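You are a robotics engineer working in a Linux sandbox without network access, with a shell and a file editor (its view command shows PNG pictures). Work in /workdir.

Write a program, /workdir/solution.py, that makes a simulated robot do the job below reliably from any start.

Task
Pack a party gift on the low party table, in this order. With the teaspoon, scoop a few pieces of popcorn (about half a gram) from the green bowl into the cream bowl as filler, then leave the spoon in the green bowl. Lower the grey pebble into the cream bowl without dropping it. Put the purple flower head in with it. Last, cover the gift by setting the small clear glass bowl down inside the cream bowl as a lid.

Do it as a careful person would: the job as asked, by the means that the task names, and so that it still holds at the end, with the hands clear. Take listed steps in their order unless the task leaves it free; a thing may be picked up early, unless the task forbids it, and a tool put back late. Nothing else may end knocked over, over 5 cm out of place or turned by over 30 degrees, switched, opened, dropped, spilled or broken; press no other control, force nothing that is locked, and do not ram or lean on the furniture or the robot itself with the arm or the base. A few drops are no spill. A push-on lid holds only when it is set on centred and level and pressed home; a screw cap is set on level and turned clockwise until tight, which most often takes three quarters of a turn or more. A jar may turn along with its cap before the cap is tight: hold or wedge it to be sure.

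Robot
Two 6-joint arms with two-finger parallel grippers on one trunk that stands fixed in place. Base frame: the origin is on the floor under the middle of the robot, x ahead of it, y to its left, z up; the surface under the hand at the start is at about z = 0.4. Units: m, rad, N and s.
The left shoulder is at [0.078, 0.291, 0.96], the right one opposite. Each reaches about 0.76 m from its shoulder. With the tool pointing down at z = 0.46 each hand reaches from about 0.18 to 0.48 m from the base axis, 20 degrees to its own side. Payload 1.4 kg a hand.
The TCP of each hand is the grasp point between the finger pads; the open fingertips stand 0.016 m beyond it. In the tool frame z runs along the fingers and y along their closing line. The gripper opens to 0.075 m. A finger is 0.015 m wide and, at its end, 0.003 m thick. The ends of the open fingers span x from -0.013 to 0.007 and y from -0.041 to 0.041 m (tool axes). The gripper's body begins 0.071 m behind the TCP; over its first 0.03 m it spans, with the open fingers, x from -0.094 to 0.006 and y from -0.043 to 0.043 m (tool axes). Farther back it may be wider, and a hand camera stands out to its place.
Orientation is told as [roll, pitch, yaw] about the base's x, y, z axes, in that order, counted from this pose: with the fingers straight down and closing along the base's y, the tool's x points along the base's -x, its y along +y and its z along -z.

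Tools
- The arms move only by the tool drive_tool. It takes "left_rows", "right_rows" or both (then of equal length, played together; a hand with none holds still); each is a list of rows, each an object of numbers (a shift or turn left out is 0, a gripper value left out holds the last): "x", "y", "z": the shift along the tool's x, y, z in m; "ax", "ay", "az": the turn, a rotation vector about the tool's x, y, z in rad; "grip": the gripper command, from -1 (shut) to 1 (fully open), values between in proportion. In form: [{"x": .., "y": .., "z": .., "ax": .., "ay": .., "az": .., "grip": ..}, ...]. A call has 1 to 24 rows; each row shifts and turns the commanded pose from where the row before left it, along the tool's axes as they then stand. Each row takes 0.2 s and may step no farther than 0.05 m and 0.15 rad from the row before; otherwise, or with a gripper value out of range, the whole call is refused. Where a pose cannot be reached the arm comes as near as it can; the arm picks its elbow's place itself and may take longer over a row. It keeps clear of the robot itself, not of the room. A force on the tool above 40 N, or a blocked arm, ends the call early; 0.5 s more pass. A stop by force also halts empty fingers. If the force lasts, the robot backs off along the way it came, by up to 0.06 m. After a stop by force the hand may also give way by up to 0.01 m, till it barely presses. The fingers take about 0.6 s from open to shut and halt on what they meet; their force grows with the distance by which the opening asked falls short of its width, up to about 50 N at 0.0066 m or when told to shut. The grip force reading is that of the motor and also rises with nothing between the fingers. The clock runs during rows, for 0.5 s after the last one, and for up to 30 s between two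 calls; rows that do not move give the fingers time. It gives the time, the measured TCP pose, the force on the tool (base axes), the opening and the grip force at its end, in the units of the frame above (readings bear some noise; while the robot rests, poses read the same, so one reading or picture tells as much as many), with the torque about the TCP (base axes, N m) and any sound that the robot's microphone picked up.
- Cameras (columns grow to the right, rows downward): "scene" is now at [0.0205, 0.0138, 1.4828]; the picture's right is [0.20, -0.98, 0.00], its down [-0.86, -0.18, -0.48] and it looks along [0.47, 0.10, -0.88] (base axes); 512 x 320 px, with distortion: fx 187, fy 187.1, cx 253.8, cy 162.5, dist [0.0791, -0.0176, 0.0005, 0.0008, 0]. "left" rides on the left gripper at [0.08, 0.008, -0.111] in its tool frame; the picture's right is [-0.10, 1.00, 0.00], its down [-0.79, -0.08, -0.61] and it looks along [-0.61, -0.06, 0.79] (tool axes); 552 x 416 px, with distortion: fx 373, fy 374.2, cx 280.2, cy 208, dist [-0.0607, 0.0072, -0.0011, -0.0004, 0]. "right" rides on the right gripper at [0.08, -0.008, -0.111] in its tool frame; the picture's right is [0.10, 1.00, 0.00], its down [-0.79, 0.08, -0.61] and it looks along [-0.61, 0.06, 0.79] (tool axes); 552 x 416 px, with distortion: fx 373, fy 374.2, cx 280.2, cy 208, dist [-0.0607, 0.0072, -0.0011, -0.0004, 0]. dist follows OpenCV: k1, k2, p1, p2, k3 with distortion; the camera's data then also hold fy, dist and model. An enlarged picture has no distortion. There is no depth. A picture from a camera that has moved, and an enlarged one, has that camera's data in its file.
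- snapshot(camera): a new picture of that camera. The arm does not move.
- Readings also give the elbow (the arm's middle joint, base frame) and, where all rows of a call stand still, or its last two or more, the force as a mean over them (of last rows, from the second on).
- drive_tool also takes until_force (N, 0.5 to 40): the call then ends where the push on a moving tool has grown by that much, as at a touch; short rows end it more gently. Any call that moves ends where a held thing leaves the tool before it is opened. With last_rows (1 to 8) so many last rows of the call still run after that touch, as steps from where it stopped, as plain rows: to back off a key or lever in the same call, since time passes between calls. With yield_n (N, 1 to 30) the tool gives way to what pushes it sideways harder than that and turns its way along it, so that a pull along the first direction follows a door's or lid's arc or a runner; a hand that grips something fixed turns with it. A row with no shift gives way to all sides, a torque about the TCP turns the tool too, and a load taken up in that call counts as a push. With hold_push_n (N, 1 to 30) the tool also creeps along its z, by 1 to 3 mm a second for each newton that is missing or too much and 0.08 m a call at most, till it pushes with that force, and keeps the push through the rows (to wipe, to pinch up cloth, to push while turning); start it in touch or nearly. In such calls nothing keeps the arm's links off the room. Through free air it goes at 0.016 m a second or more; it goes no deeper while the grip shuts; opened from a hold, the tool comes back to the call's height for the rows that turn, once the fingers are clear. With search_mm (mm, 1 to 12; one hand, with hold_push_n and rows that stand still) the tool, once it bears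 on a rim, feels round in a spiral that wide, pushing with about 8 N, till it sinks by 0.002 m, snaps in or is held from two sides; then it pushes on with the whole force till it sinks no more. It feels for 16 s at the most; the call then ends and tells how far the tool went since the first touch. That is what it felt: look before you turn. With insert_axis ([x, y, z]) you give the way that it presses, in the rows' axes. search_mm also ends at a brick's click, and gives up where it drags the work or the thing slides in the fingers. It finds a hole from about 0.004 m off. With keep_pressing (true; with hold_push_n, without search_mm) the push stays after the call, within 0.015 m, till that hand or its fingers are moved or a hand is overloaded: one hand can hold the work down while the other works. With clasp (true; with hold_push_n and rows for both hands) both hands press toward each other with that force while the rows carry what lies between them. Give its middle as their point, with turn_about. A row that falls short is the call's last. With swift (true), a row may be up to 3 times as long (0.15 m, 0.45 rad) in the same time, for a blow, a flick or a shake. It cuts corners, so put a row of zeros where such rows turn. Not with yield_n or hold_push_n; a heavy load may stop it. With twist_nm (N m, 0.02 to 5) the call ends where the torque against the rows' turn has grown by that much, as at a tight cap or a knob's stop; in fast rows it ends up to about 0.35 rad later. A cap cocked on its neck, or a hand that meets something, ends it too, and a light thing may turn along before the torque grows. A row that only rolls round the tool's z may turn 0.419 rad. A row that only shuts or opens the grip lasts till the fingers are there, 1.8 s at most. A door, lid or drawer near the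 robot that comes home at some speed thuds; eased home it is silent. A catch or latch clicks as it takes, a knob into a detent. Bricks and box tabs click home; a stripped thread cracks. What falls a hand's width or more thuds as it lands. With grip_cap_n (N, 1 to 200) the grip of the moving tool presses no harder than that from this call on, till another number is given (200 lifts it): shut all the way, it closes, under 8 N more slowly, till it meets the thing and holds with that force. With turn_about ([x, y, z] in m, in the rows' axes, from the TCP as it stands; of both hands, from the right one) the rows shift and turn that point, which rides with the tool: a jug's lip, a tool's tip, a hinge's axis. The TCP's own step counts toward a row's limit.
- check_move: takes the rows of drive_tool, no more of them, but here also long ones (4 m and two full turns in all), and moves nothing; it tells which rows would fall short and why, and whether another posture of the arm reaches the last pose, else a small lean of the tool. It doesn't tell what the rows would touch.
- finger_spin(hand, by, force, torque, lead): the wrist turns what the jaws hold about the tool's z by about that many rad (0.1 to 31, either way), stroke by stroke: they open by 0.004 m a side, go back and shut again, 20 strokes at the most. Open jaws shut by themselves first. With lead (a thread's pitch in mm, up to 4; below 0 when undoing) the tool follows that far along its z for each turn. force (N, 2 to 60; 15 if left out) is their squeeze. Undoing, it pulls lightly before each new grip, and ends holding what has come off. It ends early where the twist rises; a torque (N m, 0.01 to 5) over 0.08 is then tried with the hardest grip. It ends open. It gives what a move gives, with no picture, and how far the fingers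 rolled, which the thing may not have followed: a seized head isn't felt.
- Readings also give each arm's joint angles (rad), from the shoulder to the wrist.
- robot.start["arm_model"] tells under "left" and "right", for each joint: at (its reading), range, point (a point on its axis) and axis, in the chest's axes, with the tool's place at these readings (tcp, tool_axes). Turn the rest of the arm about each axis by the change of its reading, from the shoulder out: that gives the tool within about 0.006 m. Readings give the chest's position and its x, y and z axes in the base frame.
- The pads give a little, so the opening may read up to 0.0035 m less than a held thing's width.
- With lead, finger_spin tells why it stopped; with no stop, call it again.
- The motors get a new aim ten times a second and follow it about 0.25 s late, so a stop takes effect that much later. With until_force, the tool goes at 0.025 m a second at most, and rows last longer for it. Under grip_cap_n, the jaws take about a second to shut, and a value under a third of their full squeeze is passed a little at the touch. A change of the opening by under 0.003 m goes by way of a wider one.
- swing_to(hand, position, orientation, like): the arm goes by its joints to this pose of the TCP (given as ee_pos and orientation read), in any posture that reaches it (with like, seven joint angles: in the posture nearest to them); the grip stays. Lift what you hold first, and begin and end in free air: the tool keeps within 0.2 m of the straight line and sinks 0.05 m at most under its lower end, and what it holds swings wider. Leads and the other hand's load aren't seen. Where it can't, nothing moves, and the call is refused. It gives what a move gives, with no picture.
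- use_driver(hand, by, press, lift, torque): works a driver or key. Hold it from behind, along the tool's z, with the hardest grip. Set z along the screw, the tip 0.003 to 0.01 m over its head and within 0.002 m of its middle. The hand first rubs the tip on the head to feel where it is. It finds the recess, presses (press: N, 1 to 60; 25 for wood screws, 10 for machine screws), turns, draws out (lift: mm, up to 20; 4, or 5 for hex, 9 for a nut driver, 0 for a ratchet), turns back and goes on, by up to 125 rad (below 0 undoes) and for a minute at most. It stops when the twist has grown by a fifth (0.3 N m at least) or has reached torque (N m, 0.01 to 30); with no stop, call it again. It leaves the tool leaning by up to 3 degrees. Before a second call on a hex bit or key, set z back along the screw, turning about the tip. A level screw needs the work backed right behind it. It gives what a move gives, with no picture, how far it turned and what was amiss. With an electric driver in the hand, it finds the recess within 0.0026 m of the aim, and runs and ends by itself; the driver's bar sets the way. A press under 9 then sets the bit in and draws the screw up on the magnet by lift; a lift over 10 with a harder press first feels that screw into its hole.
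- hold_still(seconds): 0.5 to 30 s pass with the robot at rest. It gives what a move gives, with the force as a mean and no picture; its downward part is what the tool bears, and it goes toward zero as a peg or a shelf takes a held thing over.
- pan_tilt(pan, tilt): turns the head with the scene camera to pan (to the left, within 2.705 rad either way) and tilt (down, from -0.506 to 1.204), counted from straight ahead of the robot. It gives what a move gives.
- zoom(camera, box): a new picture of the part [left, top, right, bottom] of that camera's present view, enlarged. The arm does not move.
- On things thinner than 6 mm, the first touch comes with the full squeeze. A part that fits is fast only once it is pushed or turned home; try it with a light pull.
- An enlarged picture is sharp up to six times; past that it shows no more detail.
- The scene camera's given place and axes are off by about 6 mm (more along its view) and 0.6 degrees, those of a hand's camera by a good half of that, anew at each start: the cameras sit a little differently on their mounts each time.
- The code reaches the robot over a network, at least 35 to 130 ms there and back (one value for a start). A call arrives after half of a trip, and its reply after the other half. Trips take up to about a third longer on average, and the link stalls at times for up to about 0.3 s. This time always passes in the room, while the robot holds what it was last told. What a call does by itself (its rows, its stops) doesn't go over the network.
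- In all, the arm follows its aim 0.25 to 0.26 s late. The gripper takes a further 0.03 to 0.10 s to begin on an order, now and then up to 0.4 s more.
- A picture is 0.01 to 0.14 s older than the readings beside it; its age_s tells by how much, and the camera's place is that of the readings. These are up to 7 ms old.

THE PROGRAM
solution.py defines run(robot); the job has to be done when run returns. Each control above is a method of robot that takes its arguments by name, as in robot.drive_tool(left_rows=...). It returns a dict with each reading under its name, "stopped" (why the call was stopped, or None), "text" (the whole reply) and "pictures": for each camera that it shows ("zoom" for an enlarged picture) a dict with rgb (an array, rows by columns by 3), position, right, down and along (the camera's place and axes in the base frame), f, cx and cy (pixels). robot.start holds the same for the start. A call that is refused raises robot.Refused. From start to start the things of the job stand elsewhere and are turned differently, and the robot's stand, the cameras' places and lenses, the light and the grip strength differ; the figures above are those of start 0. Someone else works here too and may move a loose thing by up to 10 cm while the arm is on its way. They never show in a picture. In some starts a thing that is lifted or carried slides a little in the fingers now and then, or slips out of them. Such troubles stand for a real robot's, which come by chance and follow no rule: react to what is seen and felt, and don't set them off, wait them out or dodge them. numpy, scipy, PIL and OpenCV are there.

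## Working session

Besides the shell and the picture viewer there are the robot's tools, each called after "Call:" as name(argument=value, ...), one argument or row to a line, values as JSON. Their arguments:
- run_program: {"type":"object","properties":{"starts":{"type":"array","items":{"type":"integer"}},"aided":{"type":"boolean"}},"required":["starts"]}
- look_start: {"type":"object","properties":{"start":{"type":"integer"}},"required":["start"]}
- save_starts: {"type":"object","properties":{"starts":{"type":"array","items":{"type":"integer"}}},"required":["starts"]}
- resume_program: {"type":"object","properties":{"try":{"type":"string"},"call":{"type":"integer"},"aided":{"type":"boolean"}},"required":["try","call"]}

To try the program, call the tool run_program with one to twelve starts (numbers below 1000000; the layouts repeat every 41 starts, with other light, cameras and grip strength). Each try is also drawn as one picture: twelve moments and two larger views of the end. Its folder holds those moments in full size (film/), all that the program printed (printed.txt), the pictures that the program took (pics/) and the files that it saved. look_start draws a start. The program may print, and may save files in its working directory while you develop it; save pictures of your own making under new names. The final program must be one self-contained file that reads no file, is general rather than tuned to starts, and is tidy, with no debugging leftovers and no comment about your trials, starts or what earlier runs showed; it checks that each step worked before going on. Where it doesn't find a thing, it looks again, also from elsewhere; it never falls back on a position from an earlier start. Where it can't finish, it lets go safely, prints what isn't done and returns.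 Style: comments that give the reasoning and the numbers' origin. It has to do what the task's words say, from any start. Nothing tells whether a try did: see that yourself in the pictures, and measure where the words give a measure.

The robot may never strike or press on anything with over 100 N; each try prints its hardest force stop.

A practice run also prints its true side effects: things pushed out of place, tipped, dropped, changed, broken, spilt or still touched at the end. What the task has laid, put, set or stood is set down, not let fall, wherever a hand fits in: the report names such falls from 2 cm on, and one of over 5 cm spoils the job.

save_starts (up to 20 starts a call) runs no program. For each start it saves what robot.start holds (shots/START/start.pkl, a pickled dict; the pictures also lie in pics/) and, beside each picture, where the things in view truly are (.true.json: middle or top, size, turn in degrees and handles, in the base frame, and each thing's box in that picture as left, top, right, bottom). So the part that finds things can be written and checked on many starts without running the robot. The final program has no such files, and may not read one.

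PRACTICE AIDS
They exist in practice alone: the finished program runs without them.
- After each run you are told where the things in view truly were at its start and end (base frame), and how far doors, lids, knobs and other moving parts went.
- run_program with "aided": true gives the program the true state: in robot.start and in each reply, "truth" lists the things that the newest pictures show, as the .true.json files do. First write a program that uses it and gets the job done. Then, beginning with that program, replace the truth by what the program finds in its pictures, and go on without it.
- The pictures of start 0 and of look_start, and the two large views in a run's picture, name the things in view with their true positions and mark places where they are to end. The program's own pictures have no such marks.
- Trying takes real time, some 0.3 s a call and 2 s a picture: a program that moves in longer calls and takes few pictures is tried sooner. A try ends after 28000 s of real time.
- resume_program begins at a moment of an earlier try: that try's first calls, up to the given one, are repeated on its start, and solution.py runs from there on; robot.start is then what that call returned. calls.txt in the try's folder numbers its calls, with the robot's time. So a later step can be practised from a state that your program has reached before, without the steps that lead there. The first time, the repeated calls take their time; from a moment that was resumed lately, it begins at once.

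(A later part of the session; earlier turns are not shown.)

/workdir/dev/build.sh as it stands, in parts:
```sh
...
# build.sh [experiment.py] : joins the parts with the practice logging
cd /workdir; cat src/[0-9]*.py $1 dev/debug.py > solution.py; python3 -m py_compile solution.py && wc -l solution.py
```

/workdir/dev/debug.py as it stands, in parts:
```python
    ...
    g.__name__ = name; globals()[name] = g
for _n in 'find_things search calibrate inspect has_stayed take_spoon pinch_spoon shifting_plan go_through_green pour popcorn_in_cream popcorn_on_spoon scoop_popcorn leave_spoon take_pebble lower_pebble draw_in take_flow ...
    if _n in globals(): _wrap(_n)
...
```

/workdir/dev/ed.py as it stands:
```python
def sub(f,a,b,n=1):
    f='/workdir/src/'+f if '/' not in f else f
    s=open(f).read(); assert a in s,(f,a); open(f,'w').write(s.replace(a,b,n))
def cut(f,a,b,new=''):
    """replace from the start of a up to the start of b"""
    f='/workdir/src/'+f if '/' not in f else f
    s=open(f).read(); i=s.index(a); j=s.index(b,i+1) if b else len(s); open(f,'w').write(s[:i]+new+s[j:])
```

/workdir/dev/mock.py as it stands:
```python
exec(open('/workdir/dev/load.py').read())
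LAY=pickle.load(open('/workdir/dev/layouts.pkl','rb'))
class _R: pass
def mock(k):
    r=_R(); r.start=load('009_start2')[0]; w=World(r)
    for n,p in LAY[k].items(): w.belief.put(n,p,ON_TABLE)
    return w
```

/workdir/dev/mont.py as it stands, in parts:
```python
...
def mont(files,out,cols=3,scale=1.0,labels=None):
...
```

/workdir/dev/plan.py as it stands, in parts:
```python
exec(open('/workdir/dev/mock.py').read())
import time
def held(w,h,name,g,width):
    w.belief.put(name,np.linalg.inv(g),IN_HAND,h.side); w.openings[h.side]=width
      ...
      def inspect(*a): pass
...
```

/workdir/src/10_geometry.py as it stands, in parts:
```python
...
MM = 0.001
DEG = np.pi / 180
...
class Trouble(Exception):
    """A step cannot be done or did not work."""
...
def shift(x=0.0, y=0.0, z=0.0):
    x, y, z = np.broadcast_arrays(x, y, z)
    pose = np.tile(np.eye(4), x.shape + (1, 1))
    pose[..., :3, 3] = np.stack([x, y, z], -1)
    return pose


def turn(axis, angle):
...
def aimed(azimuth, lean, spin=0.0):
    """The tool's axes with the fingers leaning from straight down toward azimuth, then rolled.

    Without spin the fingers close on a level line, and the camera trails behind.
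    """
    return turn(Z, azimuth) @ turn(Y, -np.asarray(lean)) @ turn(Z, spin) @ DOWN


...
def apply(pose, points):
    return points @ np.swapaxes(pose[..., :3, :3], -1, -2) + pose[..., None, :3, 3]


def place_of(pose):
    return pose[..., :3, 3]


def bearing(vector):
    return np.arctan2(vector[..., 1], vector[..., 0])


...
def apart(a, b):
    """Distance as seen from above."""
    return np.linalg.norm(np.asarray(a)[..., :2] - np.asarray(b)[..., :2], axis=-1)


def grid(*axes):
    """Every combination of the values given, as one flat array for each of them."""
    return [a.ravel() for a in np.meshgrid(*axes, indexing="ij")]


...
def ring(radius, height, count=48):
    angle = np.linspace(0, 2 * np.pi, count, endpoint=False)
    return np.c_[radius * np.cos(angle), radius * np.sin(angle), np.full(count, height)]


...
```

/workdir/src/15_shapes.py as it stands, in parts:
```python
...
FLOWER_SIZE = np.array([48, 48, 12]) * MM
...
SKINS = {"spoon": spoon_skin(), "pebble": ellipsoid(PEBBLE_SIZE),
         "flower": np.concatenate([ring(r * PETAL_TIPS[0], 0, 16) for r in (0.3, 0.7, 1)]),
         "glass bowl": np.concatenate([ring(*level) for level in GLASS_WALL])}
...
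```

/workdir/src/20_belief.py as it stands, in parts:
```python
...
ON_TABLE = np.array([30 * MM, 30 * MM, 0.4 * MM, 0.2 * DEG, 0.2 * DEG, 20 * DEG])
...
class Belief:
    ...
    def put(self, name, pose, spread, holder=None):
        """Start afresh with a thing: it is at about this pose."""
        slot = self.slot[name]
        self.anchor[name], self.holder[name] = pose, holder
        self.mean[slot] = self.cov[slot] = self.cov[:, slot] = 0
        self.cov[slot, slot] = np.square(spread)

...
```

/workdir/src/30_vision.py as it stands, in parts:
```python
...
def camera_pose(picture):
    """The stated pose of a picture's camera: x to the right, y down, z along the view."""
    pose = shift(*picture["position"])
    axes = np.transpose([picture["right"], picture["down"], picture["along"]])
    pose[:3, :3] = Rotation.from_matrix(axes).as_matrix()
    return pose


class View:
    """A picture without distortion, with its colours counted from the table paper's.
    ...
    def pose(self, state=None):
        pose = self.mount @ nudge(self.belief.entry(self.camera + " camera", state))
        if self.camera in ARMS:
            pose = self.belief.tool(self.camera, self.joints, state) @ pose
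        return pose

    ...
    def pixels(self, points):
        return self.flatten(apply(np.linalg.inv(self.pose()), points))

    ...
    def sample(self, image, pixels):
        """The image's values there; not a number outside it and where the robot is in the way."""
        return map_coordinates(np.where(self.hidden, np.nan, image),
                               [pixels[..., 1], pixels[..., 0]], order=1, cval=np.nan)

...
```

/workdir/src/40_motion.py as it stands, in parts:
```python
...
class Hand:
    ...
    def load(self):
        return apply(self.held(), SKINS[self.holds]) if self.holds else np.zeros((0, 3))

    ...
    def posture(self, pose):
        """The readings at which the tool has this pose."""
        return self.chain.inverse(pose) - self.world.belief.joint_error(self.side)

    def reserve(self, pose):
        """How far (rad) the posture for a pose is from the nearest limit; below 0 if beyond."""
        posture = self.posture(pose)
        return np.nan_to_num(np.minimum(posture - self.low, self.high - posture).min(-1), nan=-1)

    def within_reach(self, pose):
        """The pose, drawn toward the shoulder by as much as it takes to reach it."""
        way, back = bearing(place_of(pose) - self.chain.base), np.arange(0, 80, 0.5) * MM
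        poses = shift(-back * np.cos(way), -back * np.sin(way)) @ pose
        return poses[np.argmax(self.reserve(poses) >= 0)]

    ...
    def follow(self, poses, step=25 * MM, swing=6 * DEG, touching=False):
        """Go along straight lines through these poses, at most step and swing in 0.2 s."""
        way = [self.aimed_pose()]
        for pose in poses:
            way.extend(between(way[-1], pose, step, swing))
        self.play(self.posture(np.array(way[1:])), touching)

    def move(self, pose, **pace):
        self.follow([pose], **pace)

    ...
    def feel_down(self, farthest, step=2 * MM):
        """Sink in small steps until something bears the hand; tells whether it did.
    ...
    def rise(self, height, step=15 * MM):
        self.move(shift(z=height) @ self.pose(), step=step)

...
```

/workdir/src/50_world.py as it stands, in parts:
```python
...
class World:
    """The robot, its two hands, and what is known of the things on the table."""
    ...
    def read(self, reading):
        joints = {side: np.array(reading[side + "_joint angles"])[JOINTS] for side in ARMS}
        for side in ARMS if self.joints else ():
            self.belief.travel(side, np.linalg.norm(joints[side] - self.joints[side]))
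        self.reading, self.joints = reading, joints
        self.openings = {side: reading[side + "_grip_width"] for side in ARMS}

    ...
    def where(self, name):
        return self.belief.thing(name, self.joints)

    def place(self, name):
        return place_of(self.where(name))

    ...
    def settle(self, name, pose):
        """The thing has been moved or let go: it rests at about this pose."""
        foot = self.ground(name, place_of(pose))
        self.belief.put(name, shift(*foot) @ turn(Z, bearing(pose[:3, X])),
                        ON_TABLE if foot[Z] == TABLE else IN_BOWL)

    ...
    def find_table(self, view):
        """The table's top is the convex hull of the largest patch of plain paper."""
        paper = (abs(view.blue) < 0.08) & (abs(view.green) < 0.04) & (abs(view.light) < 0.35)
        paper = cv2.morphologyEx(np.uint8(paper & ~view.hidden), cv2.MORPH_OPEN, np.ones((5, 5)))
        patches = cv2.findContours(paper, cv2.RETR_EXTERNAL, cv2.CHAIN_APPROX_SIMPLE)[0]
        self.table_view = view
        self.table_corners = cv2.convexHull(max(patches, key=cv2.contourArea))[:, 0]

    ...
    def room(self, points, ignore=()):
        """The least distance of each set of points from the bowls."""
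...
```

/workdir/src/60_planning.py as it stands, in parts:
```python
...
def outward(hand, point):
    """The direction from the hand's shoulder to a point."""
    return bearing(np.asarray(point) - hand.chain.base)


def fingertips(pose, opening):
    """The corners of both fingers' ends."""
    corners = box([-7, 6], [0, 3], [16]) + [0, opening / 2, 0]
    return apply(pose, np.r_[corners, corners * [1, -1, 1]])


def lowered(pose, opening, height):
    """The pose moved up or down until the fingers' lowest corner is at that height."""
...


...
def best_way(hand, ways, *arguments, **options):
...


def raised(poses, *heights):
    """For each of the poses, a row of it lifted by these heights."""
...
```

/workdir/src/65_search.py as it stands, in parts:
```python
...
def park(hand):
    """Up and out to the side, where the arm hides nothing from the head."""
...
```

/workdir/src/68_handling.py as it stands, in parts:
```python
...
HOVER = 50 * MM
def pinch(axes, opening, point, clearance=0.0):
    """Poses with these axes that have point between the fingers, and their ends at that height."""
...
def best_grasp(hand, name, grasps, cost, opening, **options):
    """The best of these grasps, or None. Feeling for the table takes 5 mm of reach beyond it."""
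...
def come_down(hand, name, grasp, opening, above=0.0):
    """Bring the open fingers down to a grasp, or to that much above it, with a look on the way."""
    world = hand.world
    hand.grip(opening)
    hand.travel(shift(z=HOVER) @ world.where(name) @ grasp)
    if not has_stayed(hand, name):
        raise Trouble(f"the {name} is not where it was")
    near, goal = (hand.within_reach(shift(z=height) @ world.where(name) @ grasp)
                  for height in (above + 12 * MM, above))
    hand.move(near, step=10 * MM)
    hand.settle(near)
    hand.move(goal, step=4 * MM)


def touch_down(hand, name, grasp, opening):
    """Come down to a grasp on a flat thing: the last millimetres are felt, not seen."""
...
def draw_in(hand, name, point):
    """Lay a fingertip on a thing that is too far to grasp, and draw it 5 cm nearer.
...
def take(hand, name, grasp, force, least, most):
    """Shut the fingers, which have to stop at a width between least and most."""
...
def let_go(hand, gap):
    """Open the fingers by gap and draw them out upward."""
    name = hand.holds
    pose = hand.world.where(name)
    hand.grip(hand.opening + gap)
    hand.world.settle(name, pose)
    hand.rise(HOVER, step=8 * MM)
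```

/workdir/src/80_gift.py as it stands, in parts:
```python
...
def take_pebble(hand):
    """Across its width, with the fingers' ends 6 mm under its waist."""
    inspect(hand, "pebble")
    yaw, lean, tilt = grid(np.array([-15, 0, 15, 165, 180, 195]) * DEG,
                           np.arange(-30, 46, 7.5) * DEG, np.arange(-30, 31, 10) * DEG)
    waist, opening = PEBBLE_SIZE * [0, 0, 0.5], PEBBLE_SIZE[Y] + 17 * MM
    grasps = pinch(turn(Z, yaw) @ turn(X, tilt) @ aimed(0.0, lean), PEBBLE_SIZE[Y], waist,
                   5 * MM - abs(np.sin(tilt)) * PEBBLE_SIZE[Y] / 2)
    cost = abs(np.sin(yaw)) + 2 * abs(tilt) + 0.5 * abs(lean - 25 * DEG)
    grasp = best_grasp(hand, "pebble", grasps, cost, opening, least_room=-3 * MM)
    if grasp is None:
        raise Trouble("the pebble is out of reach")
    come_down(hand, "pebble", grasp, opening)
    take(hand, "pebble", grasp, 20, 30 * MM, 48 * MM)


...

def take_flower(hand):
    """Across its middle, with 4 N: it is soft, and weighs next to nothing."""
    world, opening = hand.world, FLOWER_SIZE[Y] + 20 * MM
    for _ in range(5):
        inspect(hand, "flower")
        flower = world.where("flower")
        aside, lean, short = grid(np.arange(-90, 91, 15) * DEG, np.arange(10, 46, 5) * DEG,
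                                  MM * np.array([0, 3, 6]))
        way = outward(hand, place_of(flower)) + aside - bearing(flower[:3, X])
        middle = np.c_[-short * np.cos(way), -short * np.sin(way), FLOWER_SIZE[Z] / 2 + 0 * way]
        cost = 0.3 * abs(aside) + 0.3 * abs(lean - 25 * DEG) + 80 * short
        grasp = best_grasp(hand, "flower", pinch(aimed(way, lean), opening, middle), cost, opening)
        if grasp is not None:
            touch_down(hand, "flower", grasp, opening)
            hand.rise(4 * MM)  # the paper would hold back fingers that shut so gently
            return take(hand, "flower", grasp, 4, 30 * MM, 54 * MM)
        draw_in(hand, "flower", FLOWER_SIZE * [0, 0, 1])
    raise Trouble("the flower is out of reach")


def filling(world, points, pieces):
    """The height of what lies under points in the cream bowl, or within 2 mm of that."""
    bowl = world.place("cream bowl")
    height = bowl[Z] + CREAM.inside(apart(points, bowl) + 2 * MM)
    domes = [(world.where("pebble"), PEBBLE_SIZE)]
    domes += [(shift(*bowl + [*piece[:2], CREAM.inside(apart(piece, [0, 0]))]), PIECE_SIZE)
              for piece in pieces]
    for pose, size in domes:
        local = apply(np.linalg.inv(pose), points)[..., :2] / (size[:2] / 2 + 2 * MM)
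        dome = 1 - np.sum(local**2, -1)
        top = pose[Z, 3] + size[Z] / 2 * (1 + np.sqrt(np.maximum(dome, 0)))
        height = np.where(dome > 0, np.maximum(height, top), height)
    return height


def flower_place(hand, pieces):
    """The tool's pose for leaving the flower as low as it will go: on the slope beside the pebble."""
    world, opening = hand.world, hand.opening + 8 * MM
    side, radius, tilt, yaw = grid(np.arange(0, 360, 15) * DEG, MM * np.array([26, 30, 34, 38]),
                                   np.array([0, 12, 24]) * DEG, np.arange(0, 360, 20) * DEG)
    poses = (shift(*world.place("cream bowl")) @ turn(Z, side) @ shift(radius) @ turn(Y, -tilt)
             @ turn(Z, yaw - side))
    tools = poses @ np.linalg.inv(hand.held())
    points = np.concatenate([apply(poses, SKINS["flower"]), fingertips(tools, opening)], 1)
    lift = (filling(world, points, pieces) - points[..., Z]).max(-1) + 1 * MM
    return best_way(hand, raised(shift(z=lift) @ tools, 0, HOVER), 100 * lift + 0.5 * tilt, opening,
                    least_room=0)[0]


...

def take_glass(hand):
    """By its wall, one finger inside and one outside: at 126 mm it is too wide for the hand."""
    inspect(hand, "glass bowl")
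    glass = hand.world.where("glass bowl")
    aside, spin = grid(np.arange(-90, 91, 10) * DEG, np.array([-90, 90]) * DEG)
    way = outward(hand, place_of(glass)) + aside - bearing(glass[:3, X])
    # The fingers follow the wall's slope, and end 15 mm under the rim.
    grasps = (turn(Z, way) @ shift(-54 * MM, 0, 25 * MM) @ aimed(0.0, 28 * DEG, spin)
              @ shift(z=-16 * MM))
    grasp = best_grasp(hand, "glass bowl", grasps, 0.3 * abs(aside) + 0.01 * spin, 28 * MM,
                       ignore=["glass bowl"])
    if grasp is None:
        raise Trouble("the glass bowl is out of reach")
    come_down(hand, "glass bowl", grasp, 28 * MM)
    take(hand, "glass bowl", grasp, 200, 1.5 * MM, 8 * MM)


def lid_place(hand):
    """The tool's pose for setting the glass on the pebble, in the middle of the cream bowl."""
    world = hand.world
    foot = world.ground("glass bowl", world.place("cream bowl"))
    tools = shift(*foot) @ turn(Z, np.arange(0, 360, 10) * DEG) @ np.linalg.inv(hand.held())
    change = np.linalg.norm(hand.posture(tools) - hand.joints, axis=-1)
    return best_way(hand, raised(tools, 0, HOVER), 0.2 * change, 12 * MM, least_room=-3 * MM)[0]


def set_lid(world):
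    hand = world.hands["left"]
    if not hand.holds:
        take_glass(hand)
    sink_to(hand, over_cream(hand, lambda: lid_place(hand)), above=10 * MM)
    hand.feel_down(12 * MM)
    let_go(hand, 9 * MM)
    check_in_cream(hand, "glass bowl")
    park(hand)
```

```bash
cd /workdir && cat src/30_vision.py src/35_looks.py
```

```text
# --------------------------------------------------------------------------- pictures

CAMERA_DOUBT = np.array([20 * MM] * 3 + [4 * DEG] * 3)  # of a thing's pose in a camera's frame


def ramp(value, low, high):
    return np.clip((value - low) / (high - low), 0, 1)


def camera_pose(picture):
    """The stated pose of a picture's camera: x to the right, y down, z along the view."""
    pose = shift(*picture["position"])
    axes = np.transpose([picture["right"], picture["down"], picture["along"]])
    pose[:3, :3] = Rotation.from_matrix(axes).as_matrix()
    return pose


class View:
    """A picture without distortion, with its colours counted from the table paper's.

    Logarithms of colour ratios do not change in a shadow, and taking off the
    paper's own values removes the light's and the camera's cast. That leaves the
    maps blue (blue over red), green (green over both), light (brightness) and
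    texture (how much the brightness varies from pixel to pixel).
    """

    def __init__(self, picture, camera, mount, joints, openings, belief, papers):
        self.camera, self.mount, self.belief = camera, mount, belief
        self.joints, self.openings = dict(joints), dict(openings)
        self.focal, self.centre = picture["f"], np.array([picture["cx"], picture["cy"]])
        self.rgb = picture["rgb"]
        if "dist" in picture:
            ideal = np.array([[self.focal, 0, self.centre[0]], [0, self.focal, self.centre[1]],
                              [0, 0, 1]])
            lens = ideal.copy()
            lens[1, 1] = picture["fy"]
            self.rgb = cv2.undistort(self.rgb, lens, np.array(picture["dist"]), None, ideal)
        self.hidden = self.robot_mask()
        red, green, blue = cv2.split(np.log(cv2.GaussianBlur(np.float32(self.rgb), (0, 0), 0.7) + 4))
        colour = np.dstack([blue - red, green - (red + blue) / 2, green])
        papers.append(self.paper(colour))
        usual = np.median(papers, axis=0)  # stands in where a close view shows no paper
        paper = papers[-1] if abs(papers[-1] - usual)[0] < 0.12 else usual
        self.blue, self.green, self.light = cv2.split(colour - np.float32(paper))
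        ripple = self.light - cv2.GaussianBlur(self.light, (0, 0), 1.5)
        self.texture = np.sqrt(cv2.GaussianBlur(ripple**2, (0, 0), 1))

    def pose(self, state=None):
        pose = self.mount @ nudge(self.belief.entry(self.camera + " camera", state))
        if self.camera in ARMS:
            pose = self.belief.tool(self.camera, self.joints, state) @ pose
        return pose

    def flatten(self, points):
        """Pixels of points given in the camera's frame."""
        return points[..., :2] / np.maximum(points[..., 2:], 0.01) * self.focal + self.centre

    def pixels(self, points):
        return self.flatten(apply(np.linalg.inv(self.pose()), points))

    def on_level(self, pixels, height):
        """Where the rays of these pixels meet the level plane at that height."""
        pose = self.pose()
        rays = np.c_[(pixels - self.centre) / self.focal, np.ones(len(pixels))] @ pose[:3, :3].T
        return place_of(pose) + rays * (height - pose[Z, 3]) / np.minimum(rays[:, Z:], -0.05)

    def sample(self, image, pixels):
        """The image's values there; not a number outside it and where the robot is in the way."""
        return map_coordinates(np.where(self.hidden, np.nan, image),
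                               [pixels[..., 1], pixels[..., 0]], order=1, cval=np.nan)

    def robot_mask(self):
        """Pixels that either arm covers, with a margin for what is not known of its place."""
        mask = np.zeros(self.rgb.shape[:2], np.uint8)
        to_camera = np.linalg.inv(self.pose())
        for side in ARMS:
            true_joints = self.joints[side] + self.belief.joint_error(side)
            *bends, tool = self.belief.chains[side].links(true_joints)
            parts = [apply(tool, part) for part in hand_parts(side, self.openings[side])]
            if side == self.camera:
                parts = parts[:3]
            else:
                cube = box(*[[-35, 35]] * 3)  # the links are about 7 cm thick
                ends = [place_of(bend) + cube for bend in bends] + [parts[3]]
                parts += [np.r_[a, b] for a, b in zip(ends, ends[1:])]
            for part in parts:
                part = apply(to_camera, part)
                if part[:, Z].min() > 0.02:
                    cv2.fillConvexPoly(mask, cv2.convexHull(np.int32(self.flatten(part))), 1)
        return cv2.dilate(mask, np.ones((11, 11), np.uint8)) > 0

    def paper(self, colour):
        """The commonest colour of the table within the arms' reach, away from the bowls."""
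        xs, ys = grid(np.arange(0.34, 0.64, 0.004), np.arange(-0.34, 0.38, 0.004))
        points = np.c_[xs, ys, np.full(len(xs), TABLE)]
        for name in ("green bowl", "cream bowl"):
            if name in self.belief.anchor:
                points = points[apart(points, place_of(self.belief.thing(name, self.joints))) > 0.1]
        pixels = self.pixels(points)
        values = np.transpose([self.sample(channel, pixels) for channel in cv2.split(colour)])
        values = values[np.isfinite(values[:, 0])]
        if len(values) < 100:
            values = colour[~self.hidden]
        scale = np.array([0.04, 0.02, 0.25])  # how much the paper itself varies
        values = values[::max(len(values) // 600, 1)]
        alike = np.linalg.norm((values[:, None] - values) / scale, axis=-1) < 1
        return values[alike[alike.sum(1).argmax()]].mean(0)


class Look:
    """What a thing looks like, and how to find it in a view.

    Finding has two stages: a template of its outline is laid over the view as
    seen on a level plane, and from the best place the outline is drawn onto the
    picture's edges.
    """

    cell = 2 * MM  # of the level map
    band = 10 * MM  # width of the surround that has to look different
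    border = 1.0  # how far in from the outline the thing has its look
    yaws = np.zeros(1)
    least_score = 0.3
    least_share = 0.75  # of the outline in view that has to lie on edges
    least_step = 0.3
    roughness = 0.3 * MM  # how far the true outline may lie from the model's
    convex = True

    def __init__(self, points, height):
        self.points, self.height = points, height

    def likeness(self, view):
        """How much each pixel looks like the thing, from 0 to 1."""
        raise NotImplementedError

    def contrast(self, view):
        """A map that steps down at the thing's outline."""
        return self.likeness(view)

    def contour(self, flat):
        """Indices of the model's points that go round its outline, given their 2D places."""
        return cv2.convexHull(np.float32(flat), returnPoints=False)[:, 0] if self.convex \
            else np.arange(len(flat))

    def template(self, yaw, sight):
        """Weights for the level map: positive on the thing, negative around it."""
        points = apply(turn(Z, yaw), self.points)
        flat = points[:, :2] - sight[:2] / sight[Z] * (points[:, Z:] - self.height)
        half = int((abs(flat).max() + self.band) / self.cell) + 2
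        inside = np.zeros((2 * half + 1,) * 2, np.uint8)
        corners = np.int32(16 * (flat[self.contour(flat), ::-1] / self.cell + half))
        cv2.fillPoly(inside, [corners], 1, shift=4)
        away = cv2.distanceTransform(1 - inside, cv2.DIST_L2, 3) * self.cell
        inside = inside * (cv2.distanceTransform(inside, cv2.DIST_L2, 3) * self.cell < self.border)
        around = (away > self.cell) & (away <= self.cell + self.band)
        return np.float32(inside / inside.sum() - around / around.sum())

    def scores(self, view, pixels, sight):
        """For each of the yaws, how well the thing fits at each place of the level map."""
        seen = np.float32(np.nan_to_num(view.sample(self.likeness(view), pixels) - 0.5))
        for yaw in self.yaws:
            yield cv2.filter2D(seen, -1, self.template(yaw, sight))

    def spot(self, view, middle, reach):
        """The best place within reach of middle for the thing to stand at, on middle's level.

        Gives its pose and a score, which is 1 for a perfect match in full view.
        """
        steps = np.arange(-reach - 0.08, reach + 0.08, self.cell)
        xs, ys = np.meshgrid(middle[X] + steps, middle[Y] + steps, indexing="ij")
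        points = np.dstack([xs, ys, np.full(xs.shape, middle[Z] + self.height)])
        sight = middle - place_of(view.pose())
        within, best = apart(points, middle) <= reach, (-1, None)
        for yaw, scores in zip(self.yaws, self.scores(view, view.pixels(points), sight)):
            scores = np.where(within, scores, -1)
            k = np.unravel_index(scores.argmax(), scores.shape)
            if scores[k] > best[0]:
                best = scores[k], shift(xs[k], ys[k], middle[Z]) @ turn(Z, yaw)
        return best[1], float(best[0])

    def outline(self, view, pose, count=140):
        """Points evenly round the outline of the thing at pose (camera frame), with normals."""
        flat = view.flatten(apply(pose, self.points))
        order = self.contour(flat)
        order = np.r_[order, order[0]]
        sides = np.diff(flat[order], axis=0)
        way = np.r_[0, np.cumsum(np.linalg.norm(sides, axis=1) + 1e-9)]
        at = (np.arange(count) + 0.5) * way[-1] / count
        points = np.transpose([np.interp(at, way, column) for column in self.points[order].T])
        sides = sides[np.searchsorted(way, at) - 1]
        outward = np.sign(cv2.contourArea(np.float32(flat[order]), True))
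        return points, outward * sides[:, ::-1] * [1, -1] / np.linalg.norm(sides, axis=1)[:, None]

    def clean(self, view, rays):
        """Whether the picture is as it should be around an edge at each step of these rays."""
        return True

    def edges(self, view, contrast, pixels, normals, reach):
        """The strongest step within reach (pixels) along each normal: its offset, or nan."""
        steps = np.arange(-reach, reach + 0.1, 0.5)

        def rays(offset):
            return pixels[:, None] + (steps + offset)[:, None] * normals[:, None]

        drop = sum(view.sample(contrast, rays(-d)) - view.sample(contrast, rays(d))
                   for d in (0.7, 1.7)) / 2
        shown = np.isfinite(drop[:, len(steps) // 2])
        drop = np.nan_to_num(drop) * self.clean(view, rays) * (1 - 0.3 * (steps / reach) ** 2)
        top = drop.max(1, keepdims=True)
        peak = np.maximum(drop - 0.6 * top, 0) * (abs(steps - steps[drop.argmax(1), None]) < 2.2)
        offsets = peak @ steps / (peak.sum(1) + 1e-9)
        return np.where(shown & (top[:, 0] > self.least_step), offsets, np.nan), shown

    def trace(self, view, pose, spread):
        """Draw the outline onto the edges, from about this pose. Gives a Sighting or None."""
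        start = np.linalg.inv(view.pose()) @ pose
        scale = view.focal / max(start[Z, 3], 0.05)  # pixels per metre
        contrast, six = self.contrast(view), np.zeros(6)
        for reach in np.maximum(self.band * scale * np.array([1, 0.7, 0.5, 0.3, 0.2]), 2.5):
            points, normals = self.outline(view, start @ nudge(six))
            pixels = view.flatten(apply(start @ nudge(six), points))
            offsets, shown = self.edges(view, contrast, pixels, normals, reach)
            hit = np.isfinite(offsets)
            if hit.sum() < 15:
                return None
            sighting = Sighting(view, points[hit], normals[hit],
                                pixels[hit] + offsets[hit, None] * normals[hit])
            noise = max(np.hypot(0.5, self.roughness * scale), reach / 6)
            six = sighting.fit(start, six, spread, noise, alike=5)
        good = abs(sighting.errors(start @ nudge(six))) < 2.5 * noise
        sighting = Sighting(view, sighting.points[good], sighting.normals[good],
                            sighting.pixels[good])
        sighting.pose = pose @ nudge(six)
        sighting.noise = noise * np.sqrt(max(good.sum() / 15, 1))  # worth 15 separate points
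        sighting.shown, sighting.share = shown.mean(), good.sum() / shown.sum()
        return sighting

    def find(self, view, middle, reach, last=None):
        """A Sighting of the thing within reach of middle, or None.

        last is its pose so far. There it is traced even if too little shows for the template.
        """
        pose, score = self.spot(view, middle, reach)
        starts = [pose] * (score > self.least_score) + [last] * (last is not None)
        sightings = [self.trace(view, start, CAMERA_DOUBT) for start in starts]
        sighting = max((s for s in sightings if s and s.share > self.least_share and s.shown > 0.3),
                       key=lambda s: s.share, default=None)
        if sighting is None:
            return None
        sighting.score = score
        return sighting


class Sighting:
    """Points of a thing's model, and the edges in a view that they belong on."""

    def __init__(self, view, points, normals, pixels):
        self.view, self.points, self.normals, self.pixels = view, points, normals, pixels
        self.pose = None  # of the thing, as this view alone has it
        self.noise = 1.0  # of each point, in pixels
        self.shown = 1.0  # share of the outline that is in view
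        self.share = 1.0  # share of that which lies on edges
        self.score = 0.0  # of the template

    def errors(self, pose):
        """Distances (pixels) from the edges, with the thing at pose in the camera's frame."""
        return np.sum((self.view.flatten(apply(pose, self.points)) - self.pixels) * self.normals, 1)

    def fit(self, start, six, spread, noise, alike=1):
        """Improve the offset six from the pose start, giving little weight to stray points.

        alike is the number of neighbouring points that err together.
        """
        for _ in range(3):
            errors, slope = jacobian(lambda s: self.errors(start @ nudge(s)), six, range(6))
            weighed = slope.T / (noise**2 + errors**2) / alike
            six = six - np.linalg.solve(weighed @ slope + np.diag(spread**-2.0),
                                        weighed @ errors + six / spread**2)
        return six


class BowlLook(Look):
    """Both snack bowls are bluer than the paper, the cream by 0.2 and the green by 0.55.

    Their glazed outsides mirror the paper, so it is the bright rim that is traced.
    """

    cell = 3 * MM
    border = 25 * MM  # the middle may be filled
    least_step = 0.08

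    def __init__(self, green):
        super().__init__(np.concatenate([ring(r, z, 90) for r, z in BOWL_LIP]), BOWL_RIM)
        self.is_green = green

    def likeness(self, view):
        if self.is_green:
            return ramp(view.blue, 0.2, 0.35) * ramp(view.green, 0.04, 0.09)
        return (ramp(view.blue, 0.05, 0.12) * ramp(view.blue, 0.45, 0.35)
                * ramp(abs(view.green), 0.08, 0.05) * ramp(view.light, -0.3, -0.1))

    def contrast(self, view):
        return view.blue + np.maximum(view.light, -0.6) / 2

    def clean(self, view, rays):
        inside = rays(-2.5)
        return (view.sample(view.blue, inside) > 0.07) & (view.sample(view.light, inside) > -0.3)


class GlassLook(Look):
    """Of the clear bowl only the scalloped rim shows well, as a ring of dark dashes."""

    border = 6 * MM
    band = 6 * MM
    least_share = 0.55
    least_step = 0.1
    roughness = 0.7 * MM

    def __init__(self):
        super().__init__(ring(GLASS_WALL[-1, 0], GLASS_WALL[-1, 1], 90), GLASS_RIM)

    def likeness(self, view):
        return ramp(view.texture, 0.015, 0.05)

    def contrast(self, view):
        return -np.maximum(view.light, -0.5)


class PebbleLook(Look):
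    """The pebble is told by the daisy painted on its top: a yellow dot amid five teal ones.

    Its grey outline is lost among the glass's reflections. One teal dot is small,
    so the four large ones give the way that the pebble points.
    """

    def __init__(self):
        super().__init__(DAISY, DAISY[0, Z])

    @staticmethod
    def dots(view, mask):
        """The pixels of the green enough patches in mask, largest first."""
        mask = np.uint8(mask & (view.green > 0.1) & ~view.hidden)
        _, _, stats, centres = cv2.connectedComponentsWithStats(mask, connectivity=4)
        return centres[1:][np.argsort(-stats[1:, cv2.CC_STAT_AREA])]

    def find(self, view, middle, reach, last=None):
        yellow, teal = self.dots(view, view.blue < -0.15), self.dots(view, view.blue > 0.45)
        centres = view.on_level(yellow, middle[Z] + DAISY[0, Z])
        for pixel, centre in zip(yellow, centres):
            spokes = view.on_level(teal, middle[Z] + DAISY[1:, Z].mean()) - centre
            near = np.flatnonzero(np.linalg.norm(spokes, axis=1) < 15 * MM)[:4]
            if len(near) < 4 or apart(centre, middle) > reach:
                continue
            yaw = bearing(spokes[near].sum(0))
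            near = near[np.argsort(wrap(bearing(spokes[near]) - yaw))]
            sighting = Sighting(view, np.repeat(DAISY, 2, 0), np.tile(np.eye(2), (5, 1)),
                                np.repeat(np.r_[[pixel], teal[near]], 2, 0))
            pose = shift(*centre[:2], middle[Z]) @ turn(Z, yaw)
            start = np.linalg.inv(view.pose()) @ pose
            scale = view.focal / start[Z, 3]
            six = sighting.fit(start, np.zeros(6), ANYHOW, scale * 0.5 * MM)
            if abs(sighting.errors(start @ nudge(six))).max() < scale * 1.5 * MM:
                sighting.pose = pose @ turn(Z, six[5])
                sighting.noise, sighting.score = scale * 1.2 * MM, 1.0
                return sighting
        return None


class FlowerLook(Look):
    """Purple: far bluer than the paper and short of green."""

    band = 8 * MM
    roughness = 0.8 * MM

    def __init__(self):
        super().__init__(ring(PETAL_TIPS[0], PETAL_TIPS[1]), PETAL_TIPS[1])

    def likeness(self, view):
        return ramp(view.blue, 0.25, 0.5) * ramp(view.green, -0.08, -0.2)

    def contrast(self, view):
        """The purple patches with the notches between their petals filled."""
        purple = cv2.morphologyEx(np.uint8(self.likeness(view) > 0.5), cv2.MORPH_OPEN, None)
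        for patch in cv2.findContours(purple, cv2.RETR_EXTERNAL, cv2.CHAIN_APPROX_SIMPLE)[0]:
            cv2.fillConvexPoly(purple, cv2.convexHull(patch), 1)
        return np.float32(purple)


class SpoonLook(Look):
    """Polished steel mirrors the grey room: bluer than the paper, and lighter or darker."""

    band = 6 * MM
    yaws = np.arange(0, 360, 4) * DEG
    least_share = 0.6
    least_step = 0.08
    roughness = 0.5 * MM
    convex = False

    def __init__(self):
        super().__init__(np.r_[SPOON_LINE, SPOON_LINE[::-1] * [1, -1, 1]], 7 * MM)

    def likeness(self, view):
        """All that is not paper, so that the table's patterned edge has no free surround."""
        unlike = np.hypot(view.blue, self.relief(view) / 2)
        return np.maximum(ramp(unlike, 0.08, 0.2), ramp(view.light, -0.4, -0.6))

    def contrast(self, view):
        relief = self.relief(view)  # down to -0.3 it may be the spoon's shadow
        return np.minimum(view.blue + np.maximum(np.maximum(relief, -relief - 0.3), 0) / 2, 0.35)

    @staticmethod
    def relief(view):
        """Brightness counted from that of the paper nearby."""
        around = cv2.medianBlur(np.uint8(255 * ramp(view.light, -1, 1)), 51) / 127.5 - 1
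        return view.light - np.clip(around, -0.4, 0.3)


LOOKS = {"green bowl": BowlLook(green=True), "cream bowl": BowlLook(green=False),
         "glass bowl": GlassLook(), "pebble": PebbleLook(), "flower": FlowerLook(),
         "spoon": SpoonLook()}
```

```bash
cd /workdir && cat > /tmp/a.py <<'E'
exec(open('/workdir/dev/mock.py').read())
w=mock(4); h=w.hands['left']; opening=.068
def fg(spins=(0,)):
    flower=w.where('flower')
    aside, lean, short, tilt = grid(np.arange(-90, 91, 15) * DEG, np.arange(10, 46, 5) * DEG, MM * np.array([0, 3, 6]),np.array(spins)*DEG)
    way = outward(h, place_of(flower)) + aside - bearing(flower[:3, X])
    middle = np.c_[-short * np.cos(way), -short * np.sin(way), FLOWER_SIZE[Z] / 2 + 0 * way]
    cost = 0.3 * abs(aside) + 0.3 * abs(lean - 25 * DEG) + 80 * short+2*abs(tilt)
    G=pinch(aimed(way, lean,tilt), opening, middle)
    g=best_grasp(h,'flower',G,cost,opening)
    if g is None: return '   .   '
    i=np.abs(G-g).sum((1,2)).argmin(); return '%3d/%2d%s'%(round(aside[i]/DEG),round(lean[i]/DEG),' +*'[int(round(short[i]/.003))])
ys=np.arange(.34,.05,-.02)
print('     ',*['%7.2f'%y for y in ys])
for x in np.arange(.61,.47,-.01):
    o=[]
    for y in ys:
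        w.belief.put('flower',shift(x,y,.4),ON_TABLE)
        o.append(fg() if apart([x,y],[.49,.19])>.071 else '   G   ')
    print('%.3f'%x,*o)
print(h.chain.base)
for low in (.42,.35,.3,.25):
  h.low[2]=low
  for lean in (25,30,35,40,45,50):
    p=shift(np.arange(.45,.65,.0005),.3,.4)@lowered(aimed(0,lean*DEG),.068,-.002)
    ok=h.reserve(p)>0; print(low,lean,'%.4f'%(apart(fingertips(p[ok][-1],.068).mean(0),h.chain.base)),end=' | ')
  print()
E
python3 /tmp/a.py
```

```text
         0.34    0.32    0.30    0.28    0.26    0.24    0.22    0.20    0.18    0.16    0.14    0.12    0.10    0.08    0.06
0.610    .       .       .       .       .       .       .       .       .       .       .       .       .       .       .   
0.600    .       .       .       .       .       .       .       .       .       .       .       .       .       .       .   
0.590    .       .       .       .       .       .       .       .       .       .       .       .       .       .       .   
0.580    .      0/40*   0/40*    .       .       .       .       .       .       .       .       .       .       .       .   
0.570   0/40    0/40    0/35   15/40     .       .       .       .       .       .       .       .       .       .       .   
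0.560   0/35    0/35   15/35   15/35     .       .       .       G       G       .       .       .       .       .       .   
0.550   0/35    0/30   30/35   30/30     .       .       G       G       G       G       .       .       .       .       .   
0.540   0/30    0/30  -30/30   45/35     .       G       G       G       G       G       G       .       .       .       .   
0.530   0/25    0/25   30/25   45/30     .       G       G       G       G       G       G       .       .       .       .   
0.520   0/25    0/25   45/25   60/30     .       G       G       G       G       G       G       .       .       .       .   
0.510   0/25    0/25   45/20   60/25     .       G       G       G       G       G       G       .       .       .       .   
0.500   0/25    0/25   60/25  -60/45     G       G       G       G       G       G       G       G       .       .       .   
0.490   0/25    0/25  -45/35  -75/30     G       G       G       G       G       G       G       G       .       .       .   
0.480   0/25    0/25  -45/30  -60/40     G       G       G       G       G       G       G       G       .       .       .   
0.470   0/25    0/25  -30/40  -60/30  -60/45     G       G       G       G       G       G       .       .       .       .   
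[0.06 0.3  0.92]
0.42 25 0.4916 | 0.42 30 0.5058 | 0.42 35 0.5160 | 0.42 40 0.5215 | 0.42 45 0.5200 | 0.42 50 0.5065 | 
0.35 25 0.4916 | 0.35 30 0.5058 | 0.35 35 0.5160 | 0.35 40 0.5215 | 0.35 45 0.5200 | 0.35 50 0.5065 | 
0.3 25 0.4916 | 0.3 30 0.5058 | 0.3 35 0.5160 | 0.3 40 0.5215 | 0.3 45 0.5200 | 0.3 50 0.5065 | 
0.25 25 0.4916 | 0.25 30 0.5058 | 0.25 35 0.5160 | 0.25 40 0.5215 | 0.25 45 0.5200 | 0.25 50 0.5065 | 
```

```bash
cd /workdir && ls shots | head -50 | tr '\n' ' '; ls runs; cat > /tmp/a.py <<'E'
exec(open('/workdir/dev/mock.py').read())
ims=[];lab=[]
for k in (4,1,6,27,29,24,16,18):
    st=pickle.load(open(f'shots/{k}/start.pkl','rb')); r=type('R',(),{})(); r.start=st; w=World(r)
    v=View(st['pictures']['scene'],'scene',camera_pose(st['pictures']['scene']),w.joints,w.openings,w.belief,[])
    xs,ys=np.meshgrid(np.arange(.85,.25,-.002),np.arange(.55,-.15,-.002),indexing='ij')
    px=v.pixels(np.dstack([xs,ys,0*xs+.4])).astype('f4')
    im=cv2.remap(v.rgb[...,::-1].copy(),px[...,0],px[...,1],cv2.INTER_CUBIC)
    f=lambda x,y:(int((.55-y)/.002),int((.85-x)/.002))
    for x in (.3,.4,.5,.6,.7):
        for y in (0,.1,.2,.3,.4,.5): cv2.circle(im,f(x,y),1,(0,0,255),-1)
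    for n,rad in (('glass bowl',31),('flower',12),('cream bowl',36)): cv2.circle(im,f(*LAY[k][n][:2,3]),rad,(255,255,0),1)
    ims.append(im);lab.append(str(k))
mont(ims,'/tmp/m.png',4,1.0,lab)
import json
for t in json.load(open(glob.glob('shots/4/pics/*scene.true.json')[0])): print(t) if 'brush' in t['name'] else None
E
python3 /tmp/a.py | cut -c1-250 | head -20
```

```text
0 1 10 11 12 13 14 15 16 17 18 19 2 20 21 22 23 24 25 26 27 28 29 3 30 31 32 33 34 35 36 37 38 39 4 5 6 7 8 9 002_start1
004_start0
005_start0
005_start2
005_start5
006_start13
007_start0
007_start7
008_start1
008_start11
008_start13
008_start15
008_start22
008_start29
008_start3
008_start8
009_start2
009_start8
010_start2
011_start2Traceback (most recent call last):
  File "/tmp/a.py", line 16, in <module>
    for t in json.load(open(glob.glob('shots/4/pics/*scene.true.json')[0])): print(t) if 'brush' in t['name'] else None
                                                                                                    ~^^^^^^^^
TypeError: string indices must be integers, not 'str'
```

View /tmp/m.png

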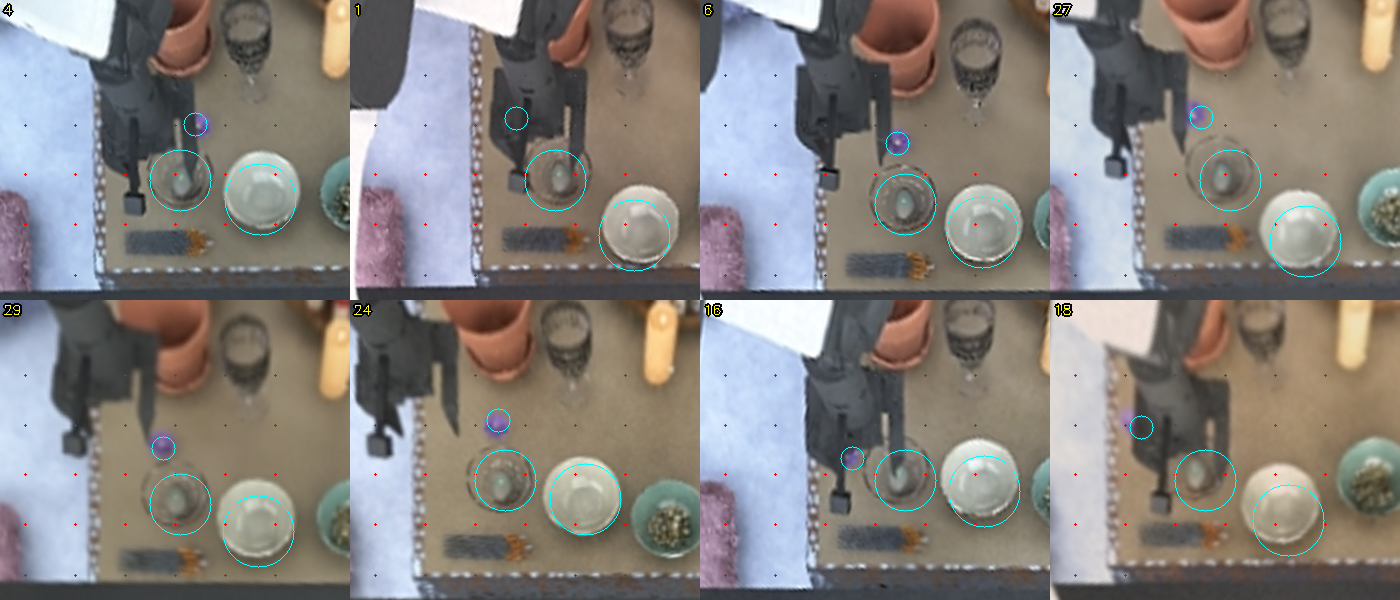

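```bash
cd /workdir && cat > /tmp/e.py <<'E'
exec(open('/workdir/dev/ed.py').read())
sub('30_vision.py','''    def robot_mask(self):''','''    def bare(self):
        """The pixels that show plain paper, lit or in a shadow."""
        paper = (abs(self.blue) < 0.08) & (abs(self.green) < 0.04) & (abs(self.light) < 0.35)
        return np.uint8(paper & ~self.hidden)

    def robot_mask(self):''')
sub('50_world.py','''        paper = (abs(view.blue) < 0.08) & (abs(view.green) < 0.04) & (abs(view.light) < 0.35)
        paper = cv2.morphologyEx(np.uint8(paper & ~view.hidden), cv2.MORPH_OPEN, np.ones((5, 5)))
''','''        paper = cv2.morphologyEx(view.bare(), cv2.MORPH_OPEN, np.ones((5, 5)))
''')
sub('68_handling.py','''    near, goal = (hand.within_reach(shift(z=height) @ world.where(name) @ grasp)
                  for height in (above + 12 * MM, above))
    hand.move(near, step=10 * MM)
    hand.settle(near)
    hand.move(goal, step=4 * MM)
''','''    goal = hand.within_reach(shift(z=above) @ world.where(name) @ grasp)
    near = goal @ shift(z=-20 * MM)
    hand.move(near, step=10 * MM)
    hand.settle(near)
    hand.move(goal, step=4 * MM)
''')
sub('68_handling.py','''    """Open the fingers by gap and draw them out upward."""''','''    """Open the fingers by gap, draw them out along their length, and rise."""''')
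sub('68_handling.py','''    hand.rise(HOVER, step=8 * MM)''','''    out = hand.pose() @ shift(z=-25 * MM)
    hand.follow([out, shift(z=HOVER / 2) @ out], step=6 * MM)''')
sub('80_gift.py','''    cost = abs(np.sin(yaw)) + 2 * abs(tilt) + 0.5 * abs(lean - 25 * DEG)
''','''    # A grasp is the better, the more ways there are to lay the pebble in the cream bowl with it.
    ends = shift(*hand.world.place("cream bowl")) @ turn(Z, np.arange(0, 360, 15) * DEG)
    ways = np.sum(hand.reserve(ends @ grasps[:, None]) > 0.01, axis=1)
    cost = abs(np.sin(yaw)) + 2 * abs(tilt) + 0.5 * abs(lean - 25 * DEG) + 3 / (ways + 0.5)
''')
cut('80_gift.py','def take_flower(hand):','def filling(','''def take_glass(hand):
    """By its wall, one finger inside and one outside: at 126 mm it is too wide for the hand."""
    inspect(hand, "glass bowl")
    glass = hand.world.where("glass bowl")
    aside, spin = grid(np.arange(-90, 91, 10) * DEG, np.array([-90, 90]) * DEG)
    way = outward(hand, place_of(glass)) + aside - bearing(glass[:3, X])
    # The fingers follow the wall's slope, and end 15 mm under the rim.
    grasps = (turn(Z, way) @ shift(-54 * MM, 0, 25 * MM) @ aimed(0.0, 28 * DEG, spin)
              @ shift(z=-16 * MM))
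    grasp = best_grasp(hand, "glass bowl", grasps, 0.3 * abs(aside) + 0.01 * spin, 28 * MM,
                       ignore=["glass bowl"])
    if grasp is None:
        raise Trouble("the glass bowl is out of reach")
    come_down(hand, "glass bowl", grasp, 28 * MM)
    take(hand, "glass bowl", grasp, 200, 1.5 * MM, 8 * MM)


def clear_lane(hand):
    """Set the glass aside if it stands between the shoulder and the flower; tells whether.

    At the edge of its reach the hand lies flat, and takes up a lane 20 cm long. From
    12 cm off the lane's middle the glass is well out of its way.
    """
    world = hand.world
    flower, glass = world.place("flower"), world.place("glass bowl")
    lane = apply(shift(*flower) @ turn(Z, outward(hand, flower)),
                 np.outer(np.linspace(-0.2, 0, 21), [1, 0, 0]))
    if apart(lane, glass).min() > 0.11:
        return False
    park(hand)
    view = world.view("scene", glass, 0.45)
    steps = np.transpose(grid(*[np.arange(-0.15, 0.151, 0.01)] * 2, [0]))
    tracks = glass + steps[:, None] * np.linspace(0.2, 1, 5)[:, None]
    # Its foot needs bare paper for 40 mm around; in the picture the glass itself covers 80.
    foot = tracks[:, :, None] + np.r_[ring(20 * MM, 0, 8), ring(40 * MM, 0, 24)]
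    bare = view.sample(cv2.medianBlur(view.bare(), 5), view.pixels(foot)) > 0.5
    free = (np.all(bare | (apart(foot, glass) < 80 * MM), axis=(1, 2))
            & (apart(tracks, flower).min(1) > 95 * MM)
            & (world.room(tracks[:, -1:] + SKINS["glass bowl"], ["glass bowl"]) > 8 * MM))
    off_lane = np.minimum(apart(lane, tracks[:, -1:]).min(1), 0.12)
    free &= off_lane > apart(lane, glass).min() + 12 * MM
    if not free.any():
        return False
    goal = tracks[np.argmax(np.where(free, off_lane - 0.1 * apart(steps, [0, 0]), -1)), -1]
    take_glass(hand)
    there = shift(*goal + [0, 0, 10 * MM]) @ turn(Z, np.arange(0, 360, 5) * DEG)
    tools = there @ np.linalg.inv(hand.held())
    change = np.linalg.norm(hand.posture(tools) - hand.joints, axis=-1)
    hand.move(best_way(hand, raised(tools, 0, -15 * MM), change, 28 * MM)[0], step=10 * MM)
    hand.feel_down(20 * MM)
    let_go(hand, 16 * MM)
    return True


def take_flower(hand):
    """Across its middle, with 4 N: it is soft, and weighs next to nothing."""
    world, opening = hand.world, FLOWER_SIZE[Y] + 20 * MM
    for _ in range(8):
        inspect(hand, "flower")
        flower = world.where("flower")
        aside, lean, short = grid(np.arange(-90, 91, 15) * DEG, np.arange(10, 46, 5) * DEG,
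                                  MM * np.array([0, 3, 6]))
        way = outward(hand, place_of(flower)) + aside - bearing(flower[:3, X])
        middle = np.c_[-short * np.cos(way), -short * np.sin(way), FLOWER_SIZE[Z] / 2 + 0 * way]
        cost = 0.3 * abs(aside) + 0.3 * abs(lean - 25 * DEG) + 80 * short
        grasp = best_grasp(hand, "flower", pinch(aimed(way, lean), opening, middle), cost, opening,
                           least_room=4 * MM)
        if grasp is not None:
            touch_down(hand, "flower", grasp, opening)
            hand.rise(4 * MM)  # the paper would hold back fingers that shut so gently
            return take(hand, "flower", grasp, 4, 30 * MM, 54 * MM)
        if not clear_lane(hand):
            draw_in(hand, "flower", FLOWER_SIZE * [0, 0, 1])
    raise Trouble("the flower is out of reach")


''')
s=open('/workdir/src/80_gift.py').read()
i=s.rindex('def take_glass(hand):'); j=s.index('def lid_place(hand):')
open('/workdir/src/80_gift.py','w').write(s[:i]+s[j:])
sub('80_gift.py','''    side, radius, tilt, yaw = grid(np.arange(0, 360, 15) * DEG, MM * np.array([26, 30, 34, 38]),
                                   np.array([0, 12, 24]) * DEG, np.arange(0, 360, 20) * DEG)
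''','''    side, radius, tilt, yaw = grid(np.arange(0, 360, 15) * DEG, MM * np.array([30, 34]),
                                   np.array([0, 12, 24, 36]) * DEG, np.arange(0, 360, 20) * DEG)
''')
sub('80_gift.py','''    return best_way(hand, raised(shift(z=lift) @ tools, 0, HOVER), 100 * lift + 0.5 * tilt, opening,
                    least_room=0)[0]''','''    # What counts most is what lies under its middle, for there it sinks when it is let go.
    under = filling(world, points[:, :16], pieces).mean(-1) - poses[:, Z, 3]
    return best_way(hand, raised(shift(z=lift) @ tools, 0, HOVER), 150 * under + 50 * lift, opening,
                    least_room=0)[0]''')
sub('80_gift.py','''    tools = shift(*foot) @ turn(Z, np.arange(0, 360, 10) * DEG) @ np.linalg.inv(hand.held())
''','''    tools = turn(Z, np.arange(0, 360, 10) * DEG) @ np.linalg.inv(hand.held())
    # There are 7 mm between the two bowls all round; the outer finger gets 3 mm more.
    tools = shift(*(foot - place_of(tools) * [1, 1, 0] * 3 / 60).T) @ tools
''')
sub('80_gift.py','0.2 * change, 12 * MM, least_room=-3 * MM)[0]','0.2 * change, 0, least_room=-5 * MM)[0]')
sub('dev/debug.py','take_pebble lower_pebble','clear_lane take_pebble lower_pebble')
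E
cd /workdir && python3 /tmp/e.py && cat > dev/exp7.py <<'E'
STEPS = [STEPS[0]] + STEPS[3:]
def popcorn_in_cream(world): return np.zeros((0, 3))
E
dev/build.sh dev/exp7.py
```

```text
2016 solution.py
```

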